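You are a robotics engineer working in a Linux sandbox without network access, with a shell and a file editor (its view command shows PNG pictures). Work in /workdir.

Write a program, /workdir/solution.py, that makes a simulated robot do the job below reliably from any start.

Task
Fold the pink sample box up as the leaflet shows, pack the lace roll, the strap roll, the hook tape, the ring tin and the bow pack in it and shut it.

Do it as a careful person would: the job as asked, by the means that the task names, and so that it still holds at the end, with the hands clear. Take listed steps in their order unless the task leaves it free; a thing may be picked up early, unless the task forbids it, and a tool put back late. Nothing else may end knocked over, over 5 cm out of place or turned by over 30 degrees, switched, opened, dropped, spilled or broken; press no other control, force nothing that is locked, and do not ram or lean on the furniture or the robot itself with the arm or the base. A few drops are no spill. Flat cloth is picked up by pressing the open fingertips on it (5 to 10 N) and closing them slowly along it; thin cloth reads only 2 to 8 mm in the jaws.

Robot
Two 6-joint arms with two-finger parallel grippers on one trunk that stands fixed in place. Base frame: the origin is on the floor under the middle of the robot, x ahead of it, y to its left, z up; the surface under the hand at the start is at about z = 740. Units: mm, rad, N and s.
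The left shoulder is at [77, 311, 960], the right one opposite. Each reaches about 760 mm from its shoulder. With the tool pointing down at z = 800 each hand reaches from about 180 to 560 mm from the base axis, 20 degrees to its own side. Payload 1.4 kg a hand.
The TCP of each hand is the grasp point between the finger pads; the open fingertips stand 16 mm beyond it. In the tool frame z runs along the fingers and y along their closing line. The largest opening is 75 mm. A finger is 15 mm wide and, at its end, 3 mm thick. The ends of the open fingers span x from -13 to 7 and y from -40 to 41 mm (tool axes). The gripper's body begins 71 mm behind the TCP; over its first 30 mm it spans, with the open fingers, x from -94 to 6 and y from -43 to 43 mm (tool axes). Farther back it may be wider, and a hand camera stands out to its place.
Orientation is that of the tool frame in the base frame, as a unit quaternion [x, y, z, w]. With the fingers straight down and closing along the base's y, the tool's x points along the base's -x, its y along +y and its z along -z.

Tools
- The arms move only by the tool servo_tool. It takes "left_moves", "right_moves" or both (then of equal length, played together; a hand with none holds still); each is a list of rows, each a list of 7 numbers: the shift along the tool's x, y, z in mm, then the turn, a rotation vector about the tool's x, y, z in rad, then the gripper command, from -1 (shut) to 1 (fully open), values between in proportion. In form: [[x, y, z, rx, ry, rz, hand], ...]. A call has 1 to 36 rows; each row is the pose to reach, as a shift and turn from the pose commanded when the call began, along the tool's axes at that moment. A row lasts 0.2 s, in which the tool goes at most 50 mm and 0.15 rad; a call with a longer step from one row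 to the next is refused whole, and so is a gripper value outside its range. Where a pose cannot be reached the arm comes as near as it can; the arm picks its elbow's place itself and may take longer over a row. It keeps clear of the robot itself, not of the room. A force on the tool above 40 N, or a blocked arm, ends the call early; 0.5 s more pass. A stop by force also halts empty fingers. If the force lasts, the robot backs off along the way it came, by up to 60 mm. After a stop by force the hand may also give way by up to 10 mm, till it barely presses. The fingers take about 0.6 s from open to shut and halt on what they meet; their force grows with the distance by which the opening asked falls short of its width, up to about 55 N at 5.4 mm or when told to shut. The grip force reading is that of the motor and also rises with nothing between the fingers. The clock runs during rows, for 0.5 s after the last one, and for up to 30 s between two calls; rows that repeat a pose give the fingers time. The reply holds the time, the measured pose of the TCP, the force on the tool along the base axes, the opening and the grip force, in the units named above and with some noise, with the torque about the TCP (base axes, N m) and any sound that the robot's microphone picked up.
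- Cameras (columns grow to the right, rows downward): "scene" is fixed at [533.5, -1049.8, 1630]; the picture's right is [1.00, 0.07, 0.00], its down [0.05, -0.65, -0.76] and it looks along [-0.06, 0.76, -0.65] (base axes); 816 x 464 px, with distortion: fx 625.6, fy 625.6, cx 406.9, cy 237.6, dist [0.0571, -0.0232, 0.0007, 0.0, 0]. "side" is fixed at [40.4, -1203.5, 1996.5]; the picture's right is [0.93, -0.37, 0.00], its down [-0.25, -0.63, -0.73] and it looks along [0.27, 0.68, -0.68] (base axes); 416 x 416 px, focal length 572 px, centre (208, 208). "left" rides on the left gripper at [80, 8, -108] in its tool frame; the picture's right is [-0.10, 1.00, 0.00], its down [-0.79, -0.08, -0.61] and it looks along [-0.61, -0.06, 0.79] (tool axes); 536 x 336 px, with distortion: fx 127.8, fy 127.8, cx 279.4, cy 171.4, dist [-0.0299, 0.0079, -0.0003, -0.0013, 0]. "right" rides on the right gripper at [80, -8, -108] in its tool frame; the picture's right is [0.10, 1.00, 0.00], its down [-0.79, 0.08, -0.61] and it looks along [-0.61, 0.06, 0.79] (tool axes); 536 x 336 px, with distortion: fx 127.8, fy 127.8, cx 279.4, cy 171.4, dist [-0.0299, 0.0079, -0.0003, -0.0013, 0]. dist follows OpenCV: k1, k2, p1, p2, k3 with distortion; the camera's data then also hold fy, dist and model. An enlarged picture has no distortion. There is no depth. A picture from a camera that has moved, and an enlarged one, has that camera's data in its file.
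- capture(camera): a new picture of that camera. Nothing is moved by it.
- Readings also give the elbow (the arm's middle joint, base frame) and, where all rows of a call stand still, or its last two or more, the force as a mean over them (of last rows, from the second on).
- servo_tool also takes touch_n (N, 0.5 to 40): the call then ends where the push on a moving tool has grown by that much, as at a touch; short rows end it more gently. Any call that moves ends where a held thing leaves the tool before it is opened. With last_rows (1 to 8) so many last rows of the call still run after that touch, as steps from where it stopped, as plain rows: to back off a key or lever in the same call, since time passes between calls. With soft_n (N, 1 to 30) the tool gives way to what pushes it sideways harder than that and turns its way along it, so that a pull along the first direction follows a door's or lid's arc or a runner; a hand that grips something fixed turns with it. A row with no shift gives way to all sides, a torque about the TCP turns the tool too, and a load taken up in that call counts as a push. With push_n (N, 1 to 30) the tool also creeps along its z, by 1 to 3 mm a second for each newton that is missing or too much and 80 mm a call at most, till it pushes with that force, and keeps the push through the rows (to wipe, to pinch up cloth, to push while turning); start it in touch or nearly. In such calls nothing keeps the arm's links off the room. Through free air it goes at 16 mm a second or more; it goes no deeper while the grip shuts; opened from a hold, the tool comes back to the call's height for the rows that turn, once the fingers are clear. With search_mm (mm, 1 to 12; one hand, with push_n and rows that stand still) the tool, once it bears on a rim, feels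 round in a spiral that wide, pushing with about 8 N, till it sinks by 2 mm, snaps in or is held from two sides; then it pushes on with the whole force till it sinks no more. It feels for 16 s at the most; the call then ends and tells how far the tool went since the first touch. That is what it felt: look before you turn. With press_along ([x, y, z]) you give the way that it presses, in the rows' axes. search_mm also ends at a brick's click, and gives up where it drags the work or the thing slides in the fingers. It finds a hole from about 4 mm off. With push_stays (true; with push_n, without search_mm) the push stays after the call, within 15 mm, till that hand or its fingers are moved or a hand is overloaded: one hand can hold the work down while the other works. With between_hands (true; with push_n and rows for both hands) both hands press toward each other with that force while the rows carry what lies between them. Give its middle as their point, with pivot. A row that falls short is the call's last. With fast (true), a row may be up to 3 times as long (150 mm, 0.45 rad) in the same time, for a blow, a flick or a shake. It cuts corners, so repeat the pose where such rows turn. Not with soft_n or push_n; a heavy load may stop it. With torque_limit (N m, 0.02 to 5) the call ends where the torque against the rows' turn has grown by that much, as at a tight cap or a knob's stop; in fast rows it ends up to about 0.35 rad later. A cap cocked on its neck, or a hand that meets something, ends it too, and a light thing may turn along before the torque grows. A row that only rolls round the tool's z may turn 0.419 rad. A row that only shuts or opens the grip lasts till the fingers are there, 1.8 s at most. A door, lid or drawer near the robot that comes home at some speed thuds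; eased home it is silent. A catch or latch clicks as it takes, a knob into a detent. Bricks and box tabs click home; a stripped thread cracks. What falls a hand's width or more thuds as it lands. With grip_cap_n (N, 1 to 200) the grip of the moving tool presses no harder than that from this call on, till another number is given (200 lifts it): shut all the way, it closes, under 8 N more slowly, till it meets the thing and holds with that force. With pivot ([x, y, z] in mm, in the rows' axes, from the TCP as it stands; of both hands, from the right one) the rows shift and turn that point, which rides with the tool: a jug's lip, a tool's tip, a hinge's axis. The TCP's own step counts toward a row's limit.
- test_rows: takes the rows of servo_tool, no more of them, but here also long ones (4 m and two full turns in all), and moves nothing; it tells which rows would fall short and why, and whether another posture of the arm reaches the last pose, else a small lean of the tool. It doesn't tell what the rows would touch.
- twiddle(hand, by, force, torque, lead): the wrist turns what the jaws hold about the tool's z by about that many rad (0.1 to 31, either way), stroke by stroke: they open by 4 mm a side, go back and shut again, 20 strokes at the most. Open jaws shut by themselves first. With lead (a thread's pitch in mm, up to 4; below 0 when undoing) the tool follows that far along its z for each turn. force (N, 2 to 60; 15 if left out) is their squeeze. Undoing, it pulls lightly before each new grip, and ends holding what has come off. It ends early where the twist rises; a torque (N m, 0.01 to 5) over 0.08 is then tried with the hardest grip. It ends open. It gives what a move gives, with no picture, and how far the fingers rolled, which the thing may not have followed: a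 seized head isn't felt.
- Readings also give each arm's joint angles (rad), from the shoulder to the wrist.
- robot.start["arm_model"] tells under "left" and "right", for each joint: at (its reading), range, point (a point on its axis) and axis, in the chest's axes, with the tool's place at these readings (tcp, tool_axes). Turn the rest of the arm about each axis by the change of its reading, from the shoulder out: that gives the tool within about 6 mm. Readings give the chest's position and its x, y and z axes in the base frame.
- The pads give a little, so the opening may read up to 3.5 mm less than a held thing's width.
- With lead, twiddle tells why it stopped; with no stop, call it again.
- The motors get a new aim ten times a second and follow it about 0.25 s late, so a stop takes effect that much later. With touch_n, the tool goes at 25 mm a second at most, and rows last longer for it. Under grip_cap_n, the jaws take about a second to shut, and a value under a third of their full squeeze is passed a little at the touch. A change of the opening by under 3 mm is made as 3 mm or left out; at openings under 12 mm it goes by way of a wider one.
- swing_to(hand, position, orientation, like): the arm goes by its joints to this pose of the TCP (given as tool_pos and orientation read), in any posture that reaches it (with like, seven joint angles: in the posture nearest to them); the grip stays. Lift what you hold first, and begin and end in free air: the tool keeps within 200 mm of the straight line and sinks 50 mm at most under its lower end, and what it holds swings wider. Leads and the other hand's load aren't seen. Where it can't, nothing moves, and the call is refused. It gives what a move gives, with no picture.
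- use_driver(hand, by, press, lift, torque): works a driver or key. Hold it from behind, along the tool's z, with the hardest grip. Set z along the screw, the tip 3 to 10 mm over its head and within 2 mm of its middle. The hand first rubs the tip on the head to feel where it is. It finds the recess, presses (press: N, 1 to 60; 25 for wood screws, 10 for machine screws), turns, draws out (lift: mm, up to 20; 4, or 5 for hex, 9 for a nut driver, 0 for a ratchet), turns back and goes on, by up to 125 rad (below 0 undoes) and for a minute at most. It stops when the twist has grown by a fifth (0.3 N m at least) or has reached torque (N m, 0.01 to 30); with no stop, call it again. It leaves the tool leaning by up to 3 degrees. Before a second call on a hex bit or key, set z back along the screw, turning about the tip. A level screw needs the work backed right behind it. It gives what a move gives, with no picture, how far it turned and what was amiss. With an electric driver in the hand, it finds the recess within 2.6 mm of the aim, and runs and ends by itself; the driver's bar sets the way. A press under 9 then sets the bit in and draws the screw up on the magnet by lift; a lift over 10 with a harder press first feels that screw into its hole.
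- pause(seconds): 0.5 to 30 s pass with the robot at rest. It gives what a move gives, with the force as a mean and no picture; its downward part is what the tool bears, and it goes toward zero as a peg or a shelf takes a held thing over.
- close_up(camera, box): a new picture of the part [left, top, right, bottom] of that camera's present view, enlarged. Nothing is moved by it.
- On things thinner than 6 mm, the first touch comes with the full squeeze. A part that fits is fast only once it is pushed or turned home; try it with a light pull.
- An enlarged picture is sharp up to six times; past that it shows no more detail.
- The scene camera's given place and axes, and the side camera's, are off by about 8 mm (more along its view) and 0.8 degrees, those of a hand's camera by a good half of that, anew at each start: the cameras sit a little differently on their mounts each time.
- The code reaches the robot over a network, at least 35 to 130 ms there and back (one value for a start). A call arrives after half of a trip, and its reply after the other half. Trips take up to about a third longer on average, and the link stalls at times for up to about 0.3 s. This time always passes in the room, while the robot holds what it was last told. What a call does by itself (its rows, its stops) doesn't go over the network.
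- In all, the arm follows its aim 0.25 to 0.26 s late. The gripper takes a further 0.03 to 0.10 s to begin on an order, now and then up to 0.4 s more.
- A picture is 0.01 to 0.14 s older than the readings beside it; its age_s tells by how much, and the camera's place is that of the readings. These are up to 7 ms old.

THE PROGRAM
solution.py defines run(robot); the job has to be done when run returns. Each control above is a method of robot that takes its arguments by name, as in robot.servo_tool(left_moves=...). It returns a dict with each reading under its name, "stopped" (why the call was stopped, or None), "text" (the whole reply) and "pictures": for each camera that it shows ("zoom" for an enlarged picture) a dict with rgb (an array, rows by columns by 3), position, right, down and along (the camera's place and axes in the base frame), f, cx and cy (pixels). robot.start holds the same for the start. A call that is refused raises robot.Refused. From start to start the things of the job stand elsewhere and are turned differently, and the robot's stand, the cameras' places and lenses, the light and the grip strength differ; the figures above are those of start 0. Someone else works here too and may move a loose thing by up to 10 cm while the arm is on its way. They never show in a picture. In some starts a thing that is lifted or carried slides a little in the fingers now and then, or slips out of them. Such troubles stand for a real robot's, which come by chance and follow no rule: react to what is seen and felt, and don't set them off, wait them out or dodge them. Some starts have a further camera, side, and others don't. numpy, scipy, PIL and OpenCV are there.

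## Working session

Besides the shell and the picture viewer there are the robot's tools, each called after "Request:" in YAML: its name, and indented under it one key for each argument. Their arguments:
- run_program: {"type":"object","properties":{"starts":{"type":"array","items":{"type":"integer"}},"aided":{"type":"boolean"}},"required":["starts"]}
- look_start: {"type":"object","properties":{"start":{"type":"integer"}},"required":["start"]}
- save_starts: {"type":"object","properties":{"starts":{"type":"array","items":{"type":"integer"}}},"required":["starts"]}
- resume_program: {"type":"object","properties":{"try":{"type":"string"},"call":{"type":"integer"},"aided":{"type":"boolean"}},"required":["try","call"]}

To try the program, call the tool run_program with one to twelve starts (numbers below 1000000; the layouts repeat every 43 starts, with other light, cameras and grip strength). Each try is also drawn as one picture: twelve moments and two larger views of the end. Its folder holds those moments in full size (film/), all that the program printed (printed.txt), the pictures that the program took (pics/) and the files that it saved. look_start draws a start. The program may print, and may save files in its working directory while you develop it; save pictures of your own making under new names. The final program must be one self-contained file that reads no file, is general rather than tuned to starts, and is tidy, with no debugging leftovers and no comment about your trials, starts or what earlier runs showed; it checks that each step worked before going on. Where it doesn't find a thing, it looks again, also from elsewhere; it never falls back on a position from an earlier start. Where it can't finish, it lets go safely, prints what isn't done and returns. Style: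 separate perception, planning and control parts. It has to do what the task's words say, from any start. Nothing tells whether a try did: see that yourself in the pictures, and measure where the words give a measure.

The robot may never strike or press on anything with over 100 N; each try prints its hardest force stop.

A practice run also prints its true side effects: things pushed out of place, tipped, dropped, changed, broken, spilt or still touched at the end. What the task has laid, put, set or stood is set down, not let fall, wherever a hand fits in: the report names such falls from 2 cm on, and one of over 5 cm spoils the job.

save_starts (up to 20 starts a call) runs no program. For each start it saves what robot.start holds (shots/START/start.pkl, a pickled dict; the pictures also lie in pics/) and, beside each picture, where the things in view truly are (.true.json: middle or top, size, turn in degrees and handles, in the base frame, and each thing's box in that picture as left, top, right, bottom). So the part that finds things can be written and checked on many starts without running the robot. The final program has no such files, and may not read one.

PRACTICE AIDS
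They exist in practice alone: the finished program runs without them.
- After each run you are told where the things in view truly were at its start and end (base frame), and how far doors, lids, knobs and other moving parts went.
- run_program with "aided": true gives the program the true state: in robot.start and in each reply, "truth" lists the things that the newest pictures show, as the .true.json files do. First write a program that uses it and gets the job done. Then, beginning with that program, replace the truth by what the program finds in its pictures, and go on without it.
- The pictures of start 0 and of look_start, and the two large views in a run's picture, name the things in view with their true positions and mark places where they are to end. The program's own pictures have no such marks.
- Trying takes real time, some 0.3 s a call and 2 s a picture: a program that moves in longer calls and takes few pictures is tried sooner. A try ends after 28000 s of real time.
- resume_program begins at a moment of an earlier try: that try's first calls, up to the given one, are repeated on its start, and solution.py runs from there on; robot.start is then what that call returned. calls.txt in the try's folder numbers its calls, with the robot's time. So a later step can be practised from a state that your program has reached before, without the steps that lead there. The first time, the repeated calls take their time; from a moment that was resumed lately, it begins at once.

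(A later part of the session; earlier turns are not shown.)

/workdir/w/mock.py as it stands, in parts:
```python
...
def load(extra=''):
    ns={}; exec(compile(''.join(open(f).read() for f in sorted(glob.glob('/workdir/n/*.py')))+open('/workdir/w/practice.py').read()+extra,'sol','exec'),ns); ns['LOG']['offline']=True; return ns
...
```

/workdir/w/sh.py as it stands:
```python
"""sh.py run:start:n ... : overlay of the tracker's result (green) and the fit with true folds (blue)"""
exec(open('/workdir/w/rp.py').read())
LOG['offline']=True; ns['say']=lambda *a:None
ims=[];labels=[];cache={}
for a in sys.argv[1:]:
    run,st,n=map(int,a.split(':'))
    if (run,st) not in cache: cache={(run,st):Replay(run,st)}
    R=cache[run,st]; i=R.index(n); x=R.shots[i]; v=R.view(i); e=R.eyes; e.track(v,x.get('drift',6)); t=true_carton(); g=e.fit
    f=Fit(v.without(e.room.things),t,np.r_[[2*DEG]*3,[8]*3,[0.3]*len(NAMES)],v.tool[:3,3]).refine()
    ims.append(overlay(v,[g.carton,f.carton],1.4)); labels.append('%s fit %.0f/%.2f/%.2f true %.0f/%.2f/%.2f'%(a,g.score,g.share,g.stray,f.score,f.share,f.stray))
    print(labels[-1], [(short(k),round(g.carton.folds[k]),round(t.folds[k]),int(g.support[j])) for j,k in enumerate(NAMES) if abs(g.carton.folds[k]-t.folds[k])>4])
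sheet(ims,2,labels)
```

```bash
cd /workdir; python3 w/lg.py 96 2 395 470| cut -c1-620; for r in 82 86 96; do for d in runs/0${r}_start*; do s=${d##*start}; echo -n "$r:$s "; python3 w/lg.py $r $s | grep "raise_panel (. wall top" | sed -E 's/\{[^}]*\}//g' | cut -c1-260; done; done
```

```text
##### 096_start2
 {rbe=87}
407 >> raise_panel (r wall top -1 L0 A14) 20 100 cost 0.5. {wt=3} d3s16p100 63.8/17 42.8/0 =3; {wt=6} d3s18p100 63.0/18 45.9/6 =8; {wt=11 !wt:+5,iw:-8} d3s19p100 65.0/21 43.7/20 =14; {wt=17 !wt:+11,iw:-17} d2s19p100 63.6/22 38.6/23 =23; {wt=27 rs=87 !wt:+21,iw:-27} d2s19p100 reached 59.6/15 37.5/8 37.2/6 =34; {rfe=78 !wt:+22,iw:-26}
470 >> lock_front RollOver(r front wall -1 L8 A0) Hold(l L12 (-20, 35) T240 t0) cost 2.7
82:0 393 >> raise_panel (l wall top 1 L0 A0) 20 100 cost 0.  d3s15p100 67.5/12 57.3/7 =10;  d2s16p100 65.0/10 55.4/6 =15;  d2s18p100 65.1/15 48.8/6 44.1/15 =21; 
82:1 485 >> raise_panel (l wall top 1 L0 A0) 20 100 cost 0.  d3s18p100 reached 66.0/15 33.6/0 =9;  d2s19p100 65.7/16 48.3/5 =17;  d2s19p100 65.1/16 50.4/4 43.8/16 =22; 
82:2 82:3 493 >> raise_panel (l wall top 1 L0 A0) 20 100 cost 0.1.  d3s15p100 68.4/9 58.0/7 =11;  d2s16p100 64.5/16 52.0/6 =16;  d2s18p100 64.2/16 47.8/6 43.7/17 =21;  d2s19p100 61.1/12 42.1/17 42.1/16 =23; 
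82:4 596 >> raise_panel (l wall top 1 L0 A0) 20 100 cost 0.  d3s18p100 67.0/16 53.7/6 =10;  d2s18p100 67.0/15 54.4/6 =16;  d2s19p100 66.6/15 51.7/7 43.9/16 =21; 
82:5 533 >> raise_panel (l wall top 1 L0 A-12.5) 20 100 cost 0.1.  d3s19p100 66.2/16 49.9/0 =8;  d3s19p100 65.9/16 53.8/6 =14;  d2s19p100 63.7/17 44.2/17 =17;  d2s19p100 63.7/16 48.3/5 43.2/15 =21;.
82:6 428 >> raise_panel (l wall top 1 L0 A0) 20 100 cost 0.  d3s16p100 66.4/16 51.1/0 =9;  d2s18p100 65.5/17 52.9/3 =16;  d2s19p100 66.2/16 50.2/6 43.9/16 =21; 
82:7 453 >> raise_panel (l wall top 1 L0 A0) 20 100 cost 0.  d3s15p100 66.7/17 58.4/8 =10;  d2s15p100 65.7/15 54.5/5 =16;  d2s16p100 66.7/16 53.5/6 43.6/17 =22; 
86:10 465 >> raise_panel (l wall top 1 L0 A0) 20 100 cost 0   d3s19p100 64.7/15 49.8/6 =10;  d2s19p100 66.2/16 52.6/6 =16;  d2s19p100 66.2/16 49.7/6 43.7/15 =22; 
86:11 545 >> raise_panel (l wall top 1 L0 A0) 20 100 cost 0.  d3s18p100 65.6/17 52.4/3 =9;  d2s19p100 64.6/16 46.6/6 =12;  d2s19p100 65.3/16 50.0/5 =18;  d2s19p100 65.6/16 48.6/4 43.5/16 =22; 
86:12 636 >> raise_panel (l wall top 1 L0 A0) 20 100 cost 0.1.  d3s19p100 64.9/15 55.4/4 =9;  d3s19p100 63.8/15 45.3/15 =16;  d2s19p100 66.2/15 47.1/5 =22; 
86:13 422 >> raise_panel (l wall top 1 L0 A0) 20 100 cost 0.  d3s16p100 65.1/15 56.1/6 =10;  d2s18p100 65.6/16 53.7/7 =16;  d2s19p100 64.7/15 52.2/7 43.8/15 =22; 
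86:14 485 >> raise_panel (r wall top -1 L0 A0) 20 100 cost 0   d3s15p100 65.5/10 57.7/8 =10;  d3s16p100 64.4/14 54.2/7 =16;  d2s18p100 65.1/14 53.0/7 =21;  d2s19p100 64.4/15 44.1/7 42.1/15 =25; 
86:2 426 >> raise_panel (r wall top -1 L0 A0) 20 100 cost 0.2.  d3s16p100 65.0/16 54.0/5 =10;  d2s18p100 64.7/11 52.9/4 =16;  d2s19p100 64.1/17 43.7/18 43.7/16 =19;  d2s19p100 63.8/17 42.8/17 42.6/16 =22; 
86:8 563 >> raise_panel (r wall top -1 L0 A12.5) 20 100 cost 0.1.  d3s14p100 66.4/13 56.1/5 =9;  d3s15p100 65.3/13 52.8/5 =15;  d2s16p100 66.0/15 47.3/5 =21;. d2s18p100 64.2/14 42.5/15 42.2/14 =22;  d2s19p100 62.7/15 41.1/16 40.7/16 =26;.
86:9 515 >> raise_panel (l wall top 1 L0 A0) 20 100 cost 0.1.  d3s19p100 65.7/16 46.1/0 =6;  d3s19p100 66.6/16 53.5/5 =14;  d2s19p100 65.7/16 44.4/16 =19;  d2s19p100 65.7/16 44.9/6 42.1/16 =24; 
96:15 475 >> raise_panel (l wall top 1 L0 A-14) 20 100 cost 0.1.  d3s19p100 64.6/16 53.5/5 =8;  d3s19p100 63.9/16 50.2/4 =14;  d2s19p100 65.0/16 44.8/15 44.8/16 =19;  d2s19p100 64.3/16 50.4/6 42.8/15 =23; 
96:16 529 >> raise_panel (l wall top 1 L0 A-14) 20 100 cost 0.  d3s19p100 66.0/18 51.6/0 =8;  d3s19p100 67.0/17 52.1/4 =14;  d2s19p100 66.5/16 50.4/6 =18;  d2s19p100 66.0/15 43.4/17 43.2/17 =22;.
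96:17 730 >> raise_panel (l wall top 1 L0 A-14) 20 100 cost 0.1.  d3s19p100 67.0/16 38.8/0 =10;  d2s19p100 65.3/16 51.3/4 =16;  d2s19p100 63.9/16 48.6/5 43.9/16 =20;  d2s19p100 65.1/16 42.7/16 42.3/16 =24; 
96:18 468 >> raise_panel (l wall top 1 L0 A-14) 20 100 cost 0.1.  d3s18p100 66.8/14 55.5/5 =9;  d2s19p100 67.2/15 54.2/6 =16;  d2s19p100 67.0/16 52.2/6 44.0/18 =21;  d2s19p100 65.0/16 49.2/5 42.0/16 =25;.
96:19 556 >> raise_panel (l wall top 1 L0 A-14) 20 100 cost 0.1.  d3s18p100 67.3/15 46.4/0 =8;  d2s19p100 64.8/16 50.9/6 =12;  d2s19p100 66.1/15 52.0/6 =16;  d2s19p100 65.0/16 43.7/16 43.7/16 =19;  d2s19p100 65.0/16 41.8/16 41.8/16 =22; 
96:2 407 >> raise_panel (r wall top -1 L0 A14) 20 100 cost 0.5.  d3s16p100 63.8/17 42.8/0 =3;  d3s18p100 63.0/18 45.9/6 =8;  d3s19p100 65.0/21 43.7/20 =14;  d2s19p100 63.6/22 38.6/23 =23;  d2s19p100 reached 59.6/15 37.5/8 37.2/6 =34; 
96:8 569 >> raise_panel (r wall top -1 L0 A14) 20 100 cost 0.1.  d3s19p100 66.0/16 51.7/5 =9;  d3s19p100 64.5/17 51.9/5 =14;  d2s19p100 65.6/15 51.7/5 =17;  d2s19p100 65.8/16 48.0/6 43.1/17 =21;. d2s19p100 59.6/10 41.8/16 41.6/16 =22;.
```

```bash
cd /workdir; awk -F'[/ ]' '$1>=930 && $1<=962' runs/096_start19/log.txt | grep see | cut -c1-200; OMP_NUM_THREADS=1 python3 w/sh.py 96:19:942 96:19:946 96:19:950 96:19:954 2>&1 | tail -5
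```

```text
942/1662s  see r  0.95/177/0.00 (389 100 156) rs=88 rbe=85 lbe=38 llw=93 | err [-0.3  0.8 -0.1] -0.8 lbe:-44 1.6s
946/1672s  see l  0.96/317/0.01 (390 102 156) iw=99 rs=91 rfe=80 rbe=83 | err [0.3 2.2 0.8] -0.7 fw:+3 wt:-4 iw:+10 rs:+2 rfe:-10 rbe:-3 lfe:-7 lbe:-43 2.2s
950/1682s  see r  0.96/244/0.00 (389 100 156) fw=89 iw=96 rbe=86 lbe=12 | err [-0.3  0.7  0.6] -0.6 rfe:-10 lbe:-71 2.8s
953/1701s  see r  1.01/119/0.05 (389 100 156)  | err [-0.4 -0.1 -0.8] -0.9 wt:-6 iw:+7 rfe:-10 lfe:-7 lbe:-71 0.2s
  File "/workdir/w/sh.py", line 8, in <module>
    R=cache[run,st]; i=R.index(n); x=R.shots[i]; v=R.view(i); e=R.eyes; e.track(v,x.get('drift',6)); t=true_carton(); g=e.fit
                       ~~~~~~~^^^
  File "<string>", line 12, in index
ValueError: 954 is not in list
```

```bash
cd /workdir; grep -n "^class \|    def \|^def " n/c_see.py | head -90; sed -n '/^class Fit/,/^class Calibration/p' n/c_see.py | head -190
```

```text
12:def gripper_parts(width):
21:class Camera:
24:    def __init__(self, picture, arm):
31:    def put(self, tool):
35:    def project(self, points):
40:    def rays(self, pixels):
44:    def in_clear_field(self, points):
50:    def box_around(self, points):
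60:class View(Camera):
63:    def __init__(self, picture, arm, room):
72:    def renew(self):
83:    def balance(self):
89:    def without(self, things):
98:    def cover(self, corners, margin):
106:    def cover_balls(self, balls):
111:    def sample(self, image, pixels):
118:    def from_above(self, image, points):
123:def plane_grid(xs, ys, height):
127:def match(scores, template):
133:def disc(radius):
137:def with_rim(shape, width):
146:def cut_edges():
162:def crease_edges():
179:def hangs_on(name, crease):
186:def edge_points(carton, edges=EDGES):
190:def cast_rays(carton, origin, rays):
205:class EdgeMatches:
210:    def __init__(self, view, carton, pivot, reach):
225:        def across(steps):
253:    def assign(self, change, spread):
260:class Fit:
265:    def __init__(self, view, prior, doubt, pivot, rounds=(WIDE, MIDDLE, NEAR), start=None):
273:    def carton(self):
278:    def refine(self, rounds=(NEAR, FINE)):
300:    def tried_at(self, index, angles):
307:    def searched(self):
323:    def stray_pixels(self):
335:    def good(self):
339:    def clean(self):
343:def likely_places(view, carton, height, turns):
368:def likeness(view, thing, grid):
383:def silhouette(thing, place, eye, cell):
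394:def find_thing(view, thing, xs, ys, floor):
416:def find_rim(views, grid):
437:def find_table(views, room):
451:def find_leaflet(views, room, middle):
477:class Calibration:
483:    def __init__(self, arms, height):
488:    def add(self, fit):
508:    def set(self, values):
513:    def misses(self, values, places):
527:    def solve(self):
531:        def residuals(x):
540:    def blank(self):
549:class Eyes:
550:    def __init__(self, rig):
558:    def shoot(self, arm, points=None, box=None):
569:    def scan(self, arm):
575:    def sight_blank(self, view):
591:    def expect(self, outcomes, spread):
598:    def doubt_folds(self):
603:    def believe(self, carton):
612:    def track(self, view, drift):
617:        def best_fit(place, drift):
636:    def spot(self, view, thing, reach=None):
650:    def find_room(self, views):
655:    def find_things(self, views, reach=None):
class Fit:
    """The carton fitted to a view. `doubt` holds the prior's spreads: turn about `pivot`, shift, folds."""

    WIDE, MIDDLE, NEAR, FINE = (16, 12, 9), (8, 6, 4), (4, 3, 2), (2, 1.5, 1.2)       # rounds of search, in pixels

    def __init__(self, view, prior, doubt, pivot, rounds=(WIDE, MIDDLE, NEAR), start=None):
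        self.view, self.prior, self.doubt, self.pivot = view, prior, doubt, pivot
        self.x = np.zeros(len(doubt)) if start is None else start
        self.covariance, self.support, self.misfit = np.diag(doubt ** 2), np.zeros(len(NAMES)), np.zeros(len(NAMES))
        self.share, self.stray, self.score = 0.0, 1.0, -np.inf
        self.refine(rounds)

    @property
    def carton(self):
        turn = rot(self.x[:3])
        move = pose(turn, self.pivot - turn @ self.pivot + self.x[3:6])
        return Carton(move @ self.prior.place, {name: self.prior.folds[name] + d for name, d in zip(NAMES, self.x[6:])})

    def refine(self, rounds=(NEAR, FINE)):
        """The folds' prior has long tails, for any panel may have been knocked."""
        for spreads in rounds:
            matches = EdgeMatches(self.view, self.carton, self.pivot + self.x[3:6], int(2 * spreads[0]) + 2)
            if matches.count < 8:
                return self
            change, firmness = np.zeros(len(self.x)), self.doubt ** -2
            for spread in np.repeat(spreads, 2):
                sure, offsets = matches.assign(change, spread)
                weighted = matches.slopes.T * sure / (1.5 + 0.5 * spread) ** 2
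                firmness[6:] = 5 / (4 * self.doubt ** 2 + (self.x + change) ** 2)[6:]
                self.covariance = np.linalg.inv(weighted @ matches.slopes + np.diag(firmness))
                change = self.covariance @ (weighted @ offsets - firmness * self.x)
            self.x = self.x + change
        sure, squares = matches.assign(change, 1.5)[0] * matches.judged, (self.x / self.doubt) ** 2
        self.share = sure.sum() / matches.count / 0.85
        self.support = np.bincount(matches.panels, sure, len(NAMES))
        self.misfit = np.bincount(matches.panels, matches.judged, len(NAMES)) - self.support / 0.85
        surprise = 0.5 * squares[:6].sum() + 2.5 * np.log1p(squares[6:] / 4).sum()
        self.score = sure.sum() - 0.3 * matches.count - 0.1 * self.stray_pixels() - surprise
        return self

    def tried_at(self, index, angles):
        """The best fit that comes of trying one fold at other angles."""
        starts = np.tile(self.x, (len(angles), 1))
        starts[:, 6 + index] = angles - self.prior.folds[NAMES[index]]
        trials = [Fit(self.view, self.prior, self.doubt, self.pivot, (self.MIDDLE, self.NEAR), start) for start in starts]
        return max(max(trials, key=lambda fit: fit.score).refine(), self, key=lambda fit: fit.score + 0.5 * (fit is self))

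    def searched(self):
        """The best fit that comes of trying the doubtful folds near by, and the ill-fitting ones everywhere."""
        best, bent = self, np.abs(list(self.prior.folds.values())) > 4
        for index in np.flatnonzero(self.doubt[6:] > 3.5):
            best = best.tried_at(index, best.carton.folds[NAMES[index]] + np.array([-8, 8]))
        open_folds = TURNED_BY[:, bent].any(1) | (self.doubt[6:] > 1)
        tried = ~open_folds
        for _ in range(5):
            misfits = (best.misfit @ TURNED_BY + 40 * best.stray) * ~tried
            index = misfits.argmax()
            if misfits[index] < 4:
                break
            tried[index] = True
            best = best.tried_at(index, np.arange(0, 115, 5 if NAMES[index] in ("back wall", "lid") else 11))
        return best

    def stray_pixels(self):
        """How many cells of a coarse grid are pink in the model but not in the picture, or pink on the table where it should be bare."""
        view, (rows, columns) = self.view, self.view.free.shape
        pixels = np.stack(np.meshgrid(np.arange(2, columns, 6), np.arange(2, rows, 6)), -1)
        rays, eye = view.rays(pixels), view.camera[:3, 3]
        pink = cast_rays(self.carton, eye, rays)[1]
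        ahead = eye[0] + rays[..., 0] * (self.prior.place[2, 3] - eye[2]) / np.minimum(rays[..., 2], -1e-3)
        judged = (pink > 0) | (ahead > view.table[0]) & (ahead < view.table[1])
        self.stray = np.sum(judged & (np.abs(view.sample(view.pink, pixels) - pink) > 0.7)) / max(150, pink.sum())
        return self.stray * max(150, pink.sum())

    @property
    def good(self):
        return self.share > 0.5 and self.support.sum() > 18 and self.stray < 0.2

    @property
    def clean(self):
        return self.good and self.share > 0.78 and self.stray < 0.08


def likely_places(view, carton, height, turns):
    """Places at which the carton's outline, as it shows from this view, covers the pink in the picture."""
    cell, middle = 6, apply(carton.place, [0, 60, 0])
    around = np.arange(-55, 56) * cell
    rays = plane_grid(middle[0] + around, middle[1] + around, height) - view.camera[:3, 3]
    template = with_rim(cast_rays(carton, view.camera[:3, 3], rays)[0] >= 0, 5)
    grid = plane_grid(np.arange(150, 760, cell), np.arange(-450, 520, cell), height)
    scores, found = np.nan_to_num(2 * view.from_above(view.pink, grid) - 1), []
    for turn in turns:
        response = match(scores, cv2.warpAffine(template, cv2.getRotationMatrix2D((55, 55), turn, 1), template.shape))
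        found.append((response.max(), turn, response.argmax()))
    places = {}
    for _, turn, index in sorted(found, reverse=True):
        if len(places) < 3 and all(abs(wrapped((turn - other) * DEG)) > 15 * DEG for other in places):
            places[turn] = shifted(about(Z, middle, turn * DEG) @ carton.place, (grid.reshape(-1, 3)[index] - middle) * [1, 1, 0])
    return list(places.values())


# ---------------------------------------------------------------------------
# Perception: the things to pack, the table and the leaflet
# ---------------------------------------------------------------------------

NEAREST_VIEW = 180      # nearer than this, the robot's own trunk hides the table


def likeness(view, thing, grid):
    """For points at the height of a thing's top: maps, from -1 to 1, of how much they look like it."""
    chroma = view.from_above(view.chroma, grid)
    if thing.name in COLOURS:
        apart = {name: length(chroma - colour) for name, colour in COLOURS.items()}
        own = apart.pop(thing.name)
        rest = np.min(list(apart.values()), 0)
        return [3 * (rest - own) / (rest + own)]
    brightness, cell = view.from_above(view.brightness, grid), grid[1, 0, 0] - grid[0, 0, 0]
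    ground = np.nan_to_num(brightness, nan=np.median(view.brightness[view.free > 0]))
    for operation, size in ((cv2.MORPH_OPEN, 16), (cv2.MORPH_CLOSE, 85)):
        ground = cv2.morphologyEx(ground, operation, np.ones((int(size / cell) | 1,) * 2))
    return [np.minimum(ground - brightness - darker, 0.3 - length(chroma)) / 0.1 for darker in (0.4, 0.55, 0.7)]


def silhouette(thing, place, eye, cell):
    """A template of the thing's outline, as seen from the eye and drawn at the height of its top."""
    half, top = int((thing.radius + 60) / cell), apply(place, Z * thing.height)
    rays = thing.corners(place) - eye
    points = (eye + rays * (top[2] - eye[2]) / rays[:, 2:] - top)[:, 1::-1] / cell + half
    shape = np.zeros((2 * half + 1,) * 2, np.uint8)
    cv2.fillConvexPoly(shape, cv2.convexHull(np.int32(16 * points)), 1, shift=4)
    core = cv2.distanceTransform(shape, cv2.DIST_L2, 3) > 9 / cell
    return with_rim(shape, int(round(6 / cell))) - core


def find_thing(view, thing, xs, ys, floor):
    """How well (up to 1) the best match within these ranges fits, and the thing's place there."""
    place, yaws = level(np.mean(xs), np.mean(ys), floor, 0), np.arange(0, 180, 10) * DEG
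    eye = place[:3, 3] + Z * 1e4
    for cell, reach in ((3, min(45, xs[1] - xs[0])), (3, 8), (1, 0)):
        margin = thing.radius + 60
        grid = plane_grid(np.arange(xs[0] - margin, xs[1] + margin, cell), np.arange(ys[0] - margin, ys[1] + margin, cell),
                          floor + thing.height)
        maps = [cv2.morphologyEx(np.float32(np.nan_to_num(np.clip(scores, -1, 1))), cv2.MORPH_CLOSE, disc(7 // cell))
                for scores in likeness(view, thing, grid)]
        found, inner = [], slice(int(margin / cell), -int(margin / cell))
        for scores, yaw in itertools.product(maps, [0] if thing.is_round else yaws):
            response = match(scores, silhouette(thing, level(*place[:3, 3], yaw), eye, cell))[inner, inner]
            found.append((response.max(), yaw, *grid[inner, inner].reshape(-1, 3)[response.argmax(), :2]))
        score, yaw, x, y = max(found)
        place, eye = level(x, y, floor, yaw), view.camera[:3, 3]
        xs, ys = (x - reach, x + reach), (y - reach, y + reach)
        if reach < 10:
            yaws = yaw + np.arange(-8, 9, 2) * DEG
    return score, place


def find_rim(views, grid):
    """The first row of a grid along which (or nearly so) a sharp step runs, if any. Shadows are softer than rims."""
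    steps = []
    for view in views:
        colours = view.from_above(np.dstack([view.brightness, view.chroma]), grid)
        colours[view.from_above(view.pink, grid) > 0.5] = np.nan
        change = colours[3:] - colours[:-3]
        steps.append(length(change[3:-3] - (change[6:] + change[:-6]) / 2))
    steps = np.ma.masked_invalid(np.hstack(steps))
    columns, profiles = np.tile(np.linspace(-1, 1, grid.shape[1]), len(views)), []
    for skew in np.arange(-9, 10, 1.5):
        rows = np.clip(np.arange(len(steps))[:, None] + np.round(skew * columns).astype(int), 0, len(steps) - 1)
        line = steps[rows, np.arange(len(columns))]
        profiles.append(np.ma.median(line, 1).filled(0) * (line.count(1) > 25))
    profile = np.max(profiles, 0) - np.min(profiles[len(profiles) // 2][:8])
    if profile.max() < 0.06:
        return None
    first = np.argmax(profile > min(0.12, 0.6 * profile.max()))
    return first + profile[first:first + 9].argmax() + 4


def find_table(views, room):
    """The near edge and the two ends of the table on whose back part the leaflet stands."""
    xs = np.arange(room.leaflet_foot - 320, NEAREST_VIEW - 10, -2)[:85]
    near = find_rim(views, plane_grid(xs, np.arange(-380, 420, 8), room.height)) if len(xs) > 20 else None
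    if near is None and room.leaflet_foot > NEAREST_VIEW + 440:
        return False
    room.near_edge, ys = NEAREST_VIEW if near is None else xs[near], np.arange(380, 860, 2.5)
    right, left = (find_rim(views, plane_grid(room.near_edge + np.arange(20, 380, 6), sign * ys, room.height).swapaxes(0, 1))
                   for sign in (-1, 1))
    if right and left:
        room.ends = -ys[right], ys[left]
    return bool(right and left)
```

```bash
cd /workdir; OMP_NUM_THREADS=1 python3 w/sh.py 96:19:938 96:19:942 96:19:946 96:19:950 2>&1 | tail -5; grep "^93[0-9]/" runs/096_start19/log.txt | cut -c1-150; sed -n '/^class Eyes/,$p' n/c_see.py
```

```text
  File "/workdir/w/sh.py", line 8, in <module>
    R=cache[run,st]; i=R.index(n); x=R.shots[i]; v=R.view(i); e=R.eyes; e.track(v,x.get('drift',6)); t=true_carton(); g=e.fit
                       ~~~~~~~^^^
  File "<string>", line 12, in index
ValueError: 938 is not in list
class Eyes:
    def __init__(self, rig):
        self.rig, self.room, self.carton = rig, Room(), None
        self.room.ends = min(-560, rig.arms[1].reading[1, 3] - 40), max(560, rig.arms[0].reading[1, 3] + 110)
        self.cameras = {arm: Camera(rig.robot.start["pictures"][arm.side], arm) for arm in rig.arms}
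        self.calibration = Calibration(rig.arms, self.room.height)
        self.spreads = np.full(len(NAMES), 0.6)         # how uncertain each fold is
        self.outcomes = [{}]

    def shoot(self, arm, points=None, box=None):
        """A view from the hand at rest: the whole of it, or enlarged around some points or to a part."""
        self.rig.come_to_rest()
        camera, other = self.cameras[arm].put(arm.true()), self.rig.other(arm)
        box = box or ([0, 0, *camera.shape[::-1]] if points is None else camera.box_around(points))
        view = View(self.rig.call("close_up", camera=arm.side, box=box)["pictures"]["zoom"], arm, self.room)
        view.cover_balls(other.kin.balls(other.kin.solve(other.true())[0], BODY_BALLS))
        for part in gripper_parts(other.width):
            view.cover(apply(other.true(), part), 5)
        return view

    def scan(self, arm):
        """The whole view, and both halves of its clear part enlarged."""
        rows, columns = self.cameras[arm].shape
        return [self.shoot(arm)] + [self.shoot(arm, box=[int(left * columns), 0, int((left + 0.56) * columns), int(0.56 * rows)])
                                    for left in (0, 0.44)]

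    def sight_blank(self, view):
        """Find the flat blank in a view and calibrate the arm on it."""
        doubt = np.r_[[3 * DEG] * 3, [15] * 3, [0.05] * len(NAMES)]
        guess = self.carton or Carton(level(430, 60, self.room.height, 0))
        fits = [Fit(view, guess, doubt, view.tool[:3, 3]).refine()] if self.carton else []
        if not (fits and fits[0].clean):
            turns = range(-40, 41, 4) if self.carton else range(0, 360, 4)
            fits += [Fit(view, Carton(place), doubt, view.tool[:3, 3]).refine()
                     for place in likely_places(view, guess, self.room.height, turns)]
        fit = max(fits, key=lambda fit: fit.score)
        if fit.good:
            self.calibration.add(fit)
            self.carton = Carton(self.calibration.blank)
            self.room.height = self.carton.place[2, 3]
        return fit.good

    def expect(self, outcomes, spread):
        """The folds should now be about as in one of these outcomes, the likeliest first."""
        self.outcomes = [{name: outcome.get(name, self.carton.folds[name]) for other in outcomes for name in other} for outcome in outcomes]
        self.spreads[[NAMES.index(name) for name in self.outcomes[0]]] = spread
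        self.carton, *others = map(self.carton.folded, self.outcomes)
        self.room.rivals = [carton for carton in others if edge_points(carton)[:, 2].max() > self.room.height + 60]

    def doubt_folds(self):
        """Leave every crease that has been bent, or that hangs on one, open to a fresh measurement."""
        bent = np.abs(list(self.carton.folds.values())) > 4
        self.spreads = np.maximum(self.spreads, 4 * TURNED_BY[:, bent].any(1))

    def believe(self, carton):
        """What is packed goes along with the box. A front wall that stands after both tabs have clicked has its strip inside."""
        if self.rig.clicks >= 2 and carton.folds["front wall"] > 80:
            carton = carton.folded({"wall top": 84, "inner wall": 96})
        for thing in self.room.things:
            if thing.packed:
                thing.place = carton.place @ inverse(self.carton.place) @ thing.place
        self.carton = carton

    def track(self, view, drift):
        """Fit the carton to a view; it may have shifted by about `drift`. False if it is not found there."""
        view, place = view.without(self.room.things), self.carton.place
        place = level(*place[:2, 3], self.room.height, yaw_of(place))

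        def best_fit(place, drift):
            doubt = np.r_[0.4 * DEG, 0.4 * DEG, drift * DEG / 3, drift, drift, 1.2, self.spreads]
            fits = [Fit(view, self.carton.folded(outcome).placed(place), doubt, place[:3, 3], rounds)
                    for outcome in self.outcomes for rounds in ((Fit.NEAR, Fit.NEAR), (Fit.WIDE, Fit.MIDDLE, Fit.NEAR))]
            return max(fits, key=lambda fit: fit.score).refine().searched()

        fit = best_fit(place, drift)
        if not fit.clean:
            places = likely_places(view, fit.carton.placed(place), self.room.height, range(-30, 31, 5))
            fit = max([fit] + [best_fit(place, 9) for place in places[:2]], key=lambda other: other.score + 8 * (other is fit))
        self.fit = fit
        found = fit.good and self.room.has_room_for(fit.carton)
        if found:
            self.believe(fit.carton)
            touched = np.abs(list(self.carton.folds.values())) > 4
            self.spreads = np.hypot(np.sqrt(np.diag(fit.covariance)[6:]), np.where(touched, 1.2, 0.3))
            self.outcomes, self.room.rivals = [{}], []
        return found

    def spot(self, view, thing, reach=None):
        """How well a thing is seen, and where: within `reach` of where it was, or anywhere on the table."""
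        room = self.room
        xs, ys, floor = (room.near_edge, room.near_edge + 560), (room.ends[0] + 15, room.ends[1] - 15), room.height
        if reach and thing.place is not None:
            x, y, z = thing.place[:3, 3]
            xs, ys, floor = (x - reach, x + reach), (y - reach, y + reach), z if z < room.height + 2 * CARD else floor
        view = view.without(other for other in room.things if other is not thing and other.seen)
        view.cover([(room.leaflet_foot + room.LEAFLET_LEAN * up, y, room.height + up) for y in room.leaflet_span for up in (0, 250)], 2)
        score, place = find_thing(view, thing, xs, ys, floor)
        if thing.place is not None and place[:3, 0] @ thing.place[:3, 0] < 0:
            place = place @ level(0, 0, 0, np.pi)
        return score, place

    def find_room(self, views):
        """The table and the leaflet, from some wide views. True if both are found."""
        views = [view.renew() for view in views]
        return find_leaflet(views, self.room, self.carton.place[:3, 3]) and find_table(views, self.room)

    def find_things(self, views, reach=None):
        """Look for the things that are not seen yet: anywhere, or within reach of where they were. True if none is left."""
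        for thing in sorted(self.room.things, key=lambda thing: -length(COLOURS.get(thing.name, (0, 0)))):
            if not thing.seen:
                score, place = max((self.spot(view, thing, reach) for view in views), key=lambda found: found[0])
                thing.score = score
                if score > 0.42:
                    thing.place, thing.seen = place, True
        return all(thing.seen for thing in self.room.things)
```

```bash
cd /workdir; python3 - <<'E'
import pickle
L=pickle.load(open('/workdir/runs/096_start19/log.pkl','rb'))
print([x['n'] for x in L['shots'] if 915<x['n']<965])
E
awk -F'[/ ]' '$1>=920 && $1<=942' runs/096_start19/log.txt | cut -c1-170
```

```text
[919, 923, 926, 942, 946, 950, 953, 963]
923/1626s  see r  0.98/215/0.00 (388 101 156)  | err [0.2 1.1 0.8] -0.5 wt:-7 rfe:-7 lbe:-4 1.6s
923/1626s == state: creasing the left lid wing
923/1626s >> crease Overfold(r name=left lid wing side=-1 lean=0 along=-12.5) 89 cost -0.1
926/1633s  see r  1.00/164/0.00 (389 99 156) lbe=2 | err [ 0.3 -0.4 -0.3] -0.7 lbe:-80 0.5s
942/1662s  see r  0.95/177/0.00 (389 100 156) rs=88 rbe=85 lbe=38 llw=93 | err [-0.3  0.8 -0.1] -0.8 lbe:-44 1.6s
```

```bash
cd /workdir; OMP_NUM_THREADS=1 python3 w/sh.py 96:19:926 96:19:942 96:19:946 96:19:950 2>&1 | tail -4
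```

```text
96:19:926 fit 94/1.00/0.00 true 93/0.97/0.01 [('wt', 84, 90, 0), ('iw', 96, 89, 0), ('rfe', 82, 90, 0), ('lfe', 83, 90, 0), ('lbe', 2, 83, 21)]
96:19:942 fit 103/0.95/0.00 true 108/0.96/0.00 [('wt', 84, 90, 17), ('iw', 96, 89, 5), ('rfe', 82, 90, 0), ('lfe', 83, 90, 0), ('lbe', 38, 83, 12)]
96:19:946 fit 197/0.96/0.01 true 166/0.98/0.01 [('iw', 99, 89, 20), ('rfe', 80, 90, 15), ('lfe', 83, 90, 18), ('lbe', 40, 83, 2)]
96:19:950 fit 145/0.96/0.00 true 152/0.98/0.00 [('wt', 84, 90, 25), ('iw', 96, 89, 3), ('rfe', 80, 90, 0), ('lfe', 83, 90, 0), ('lbe', 12, 83, 17)]
```

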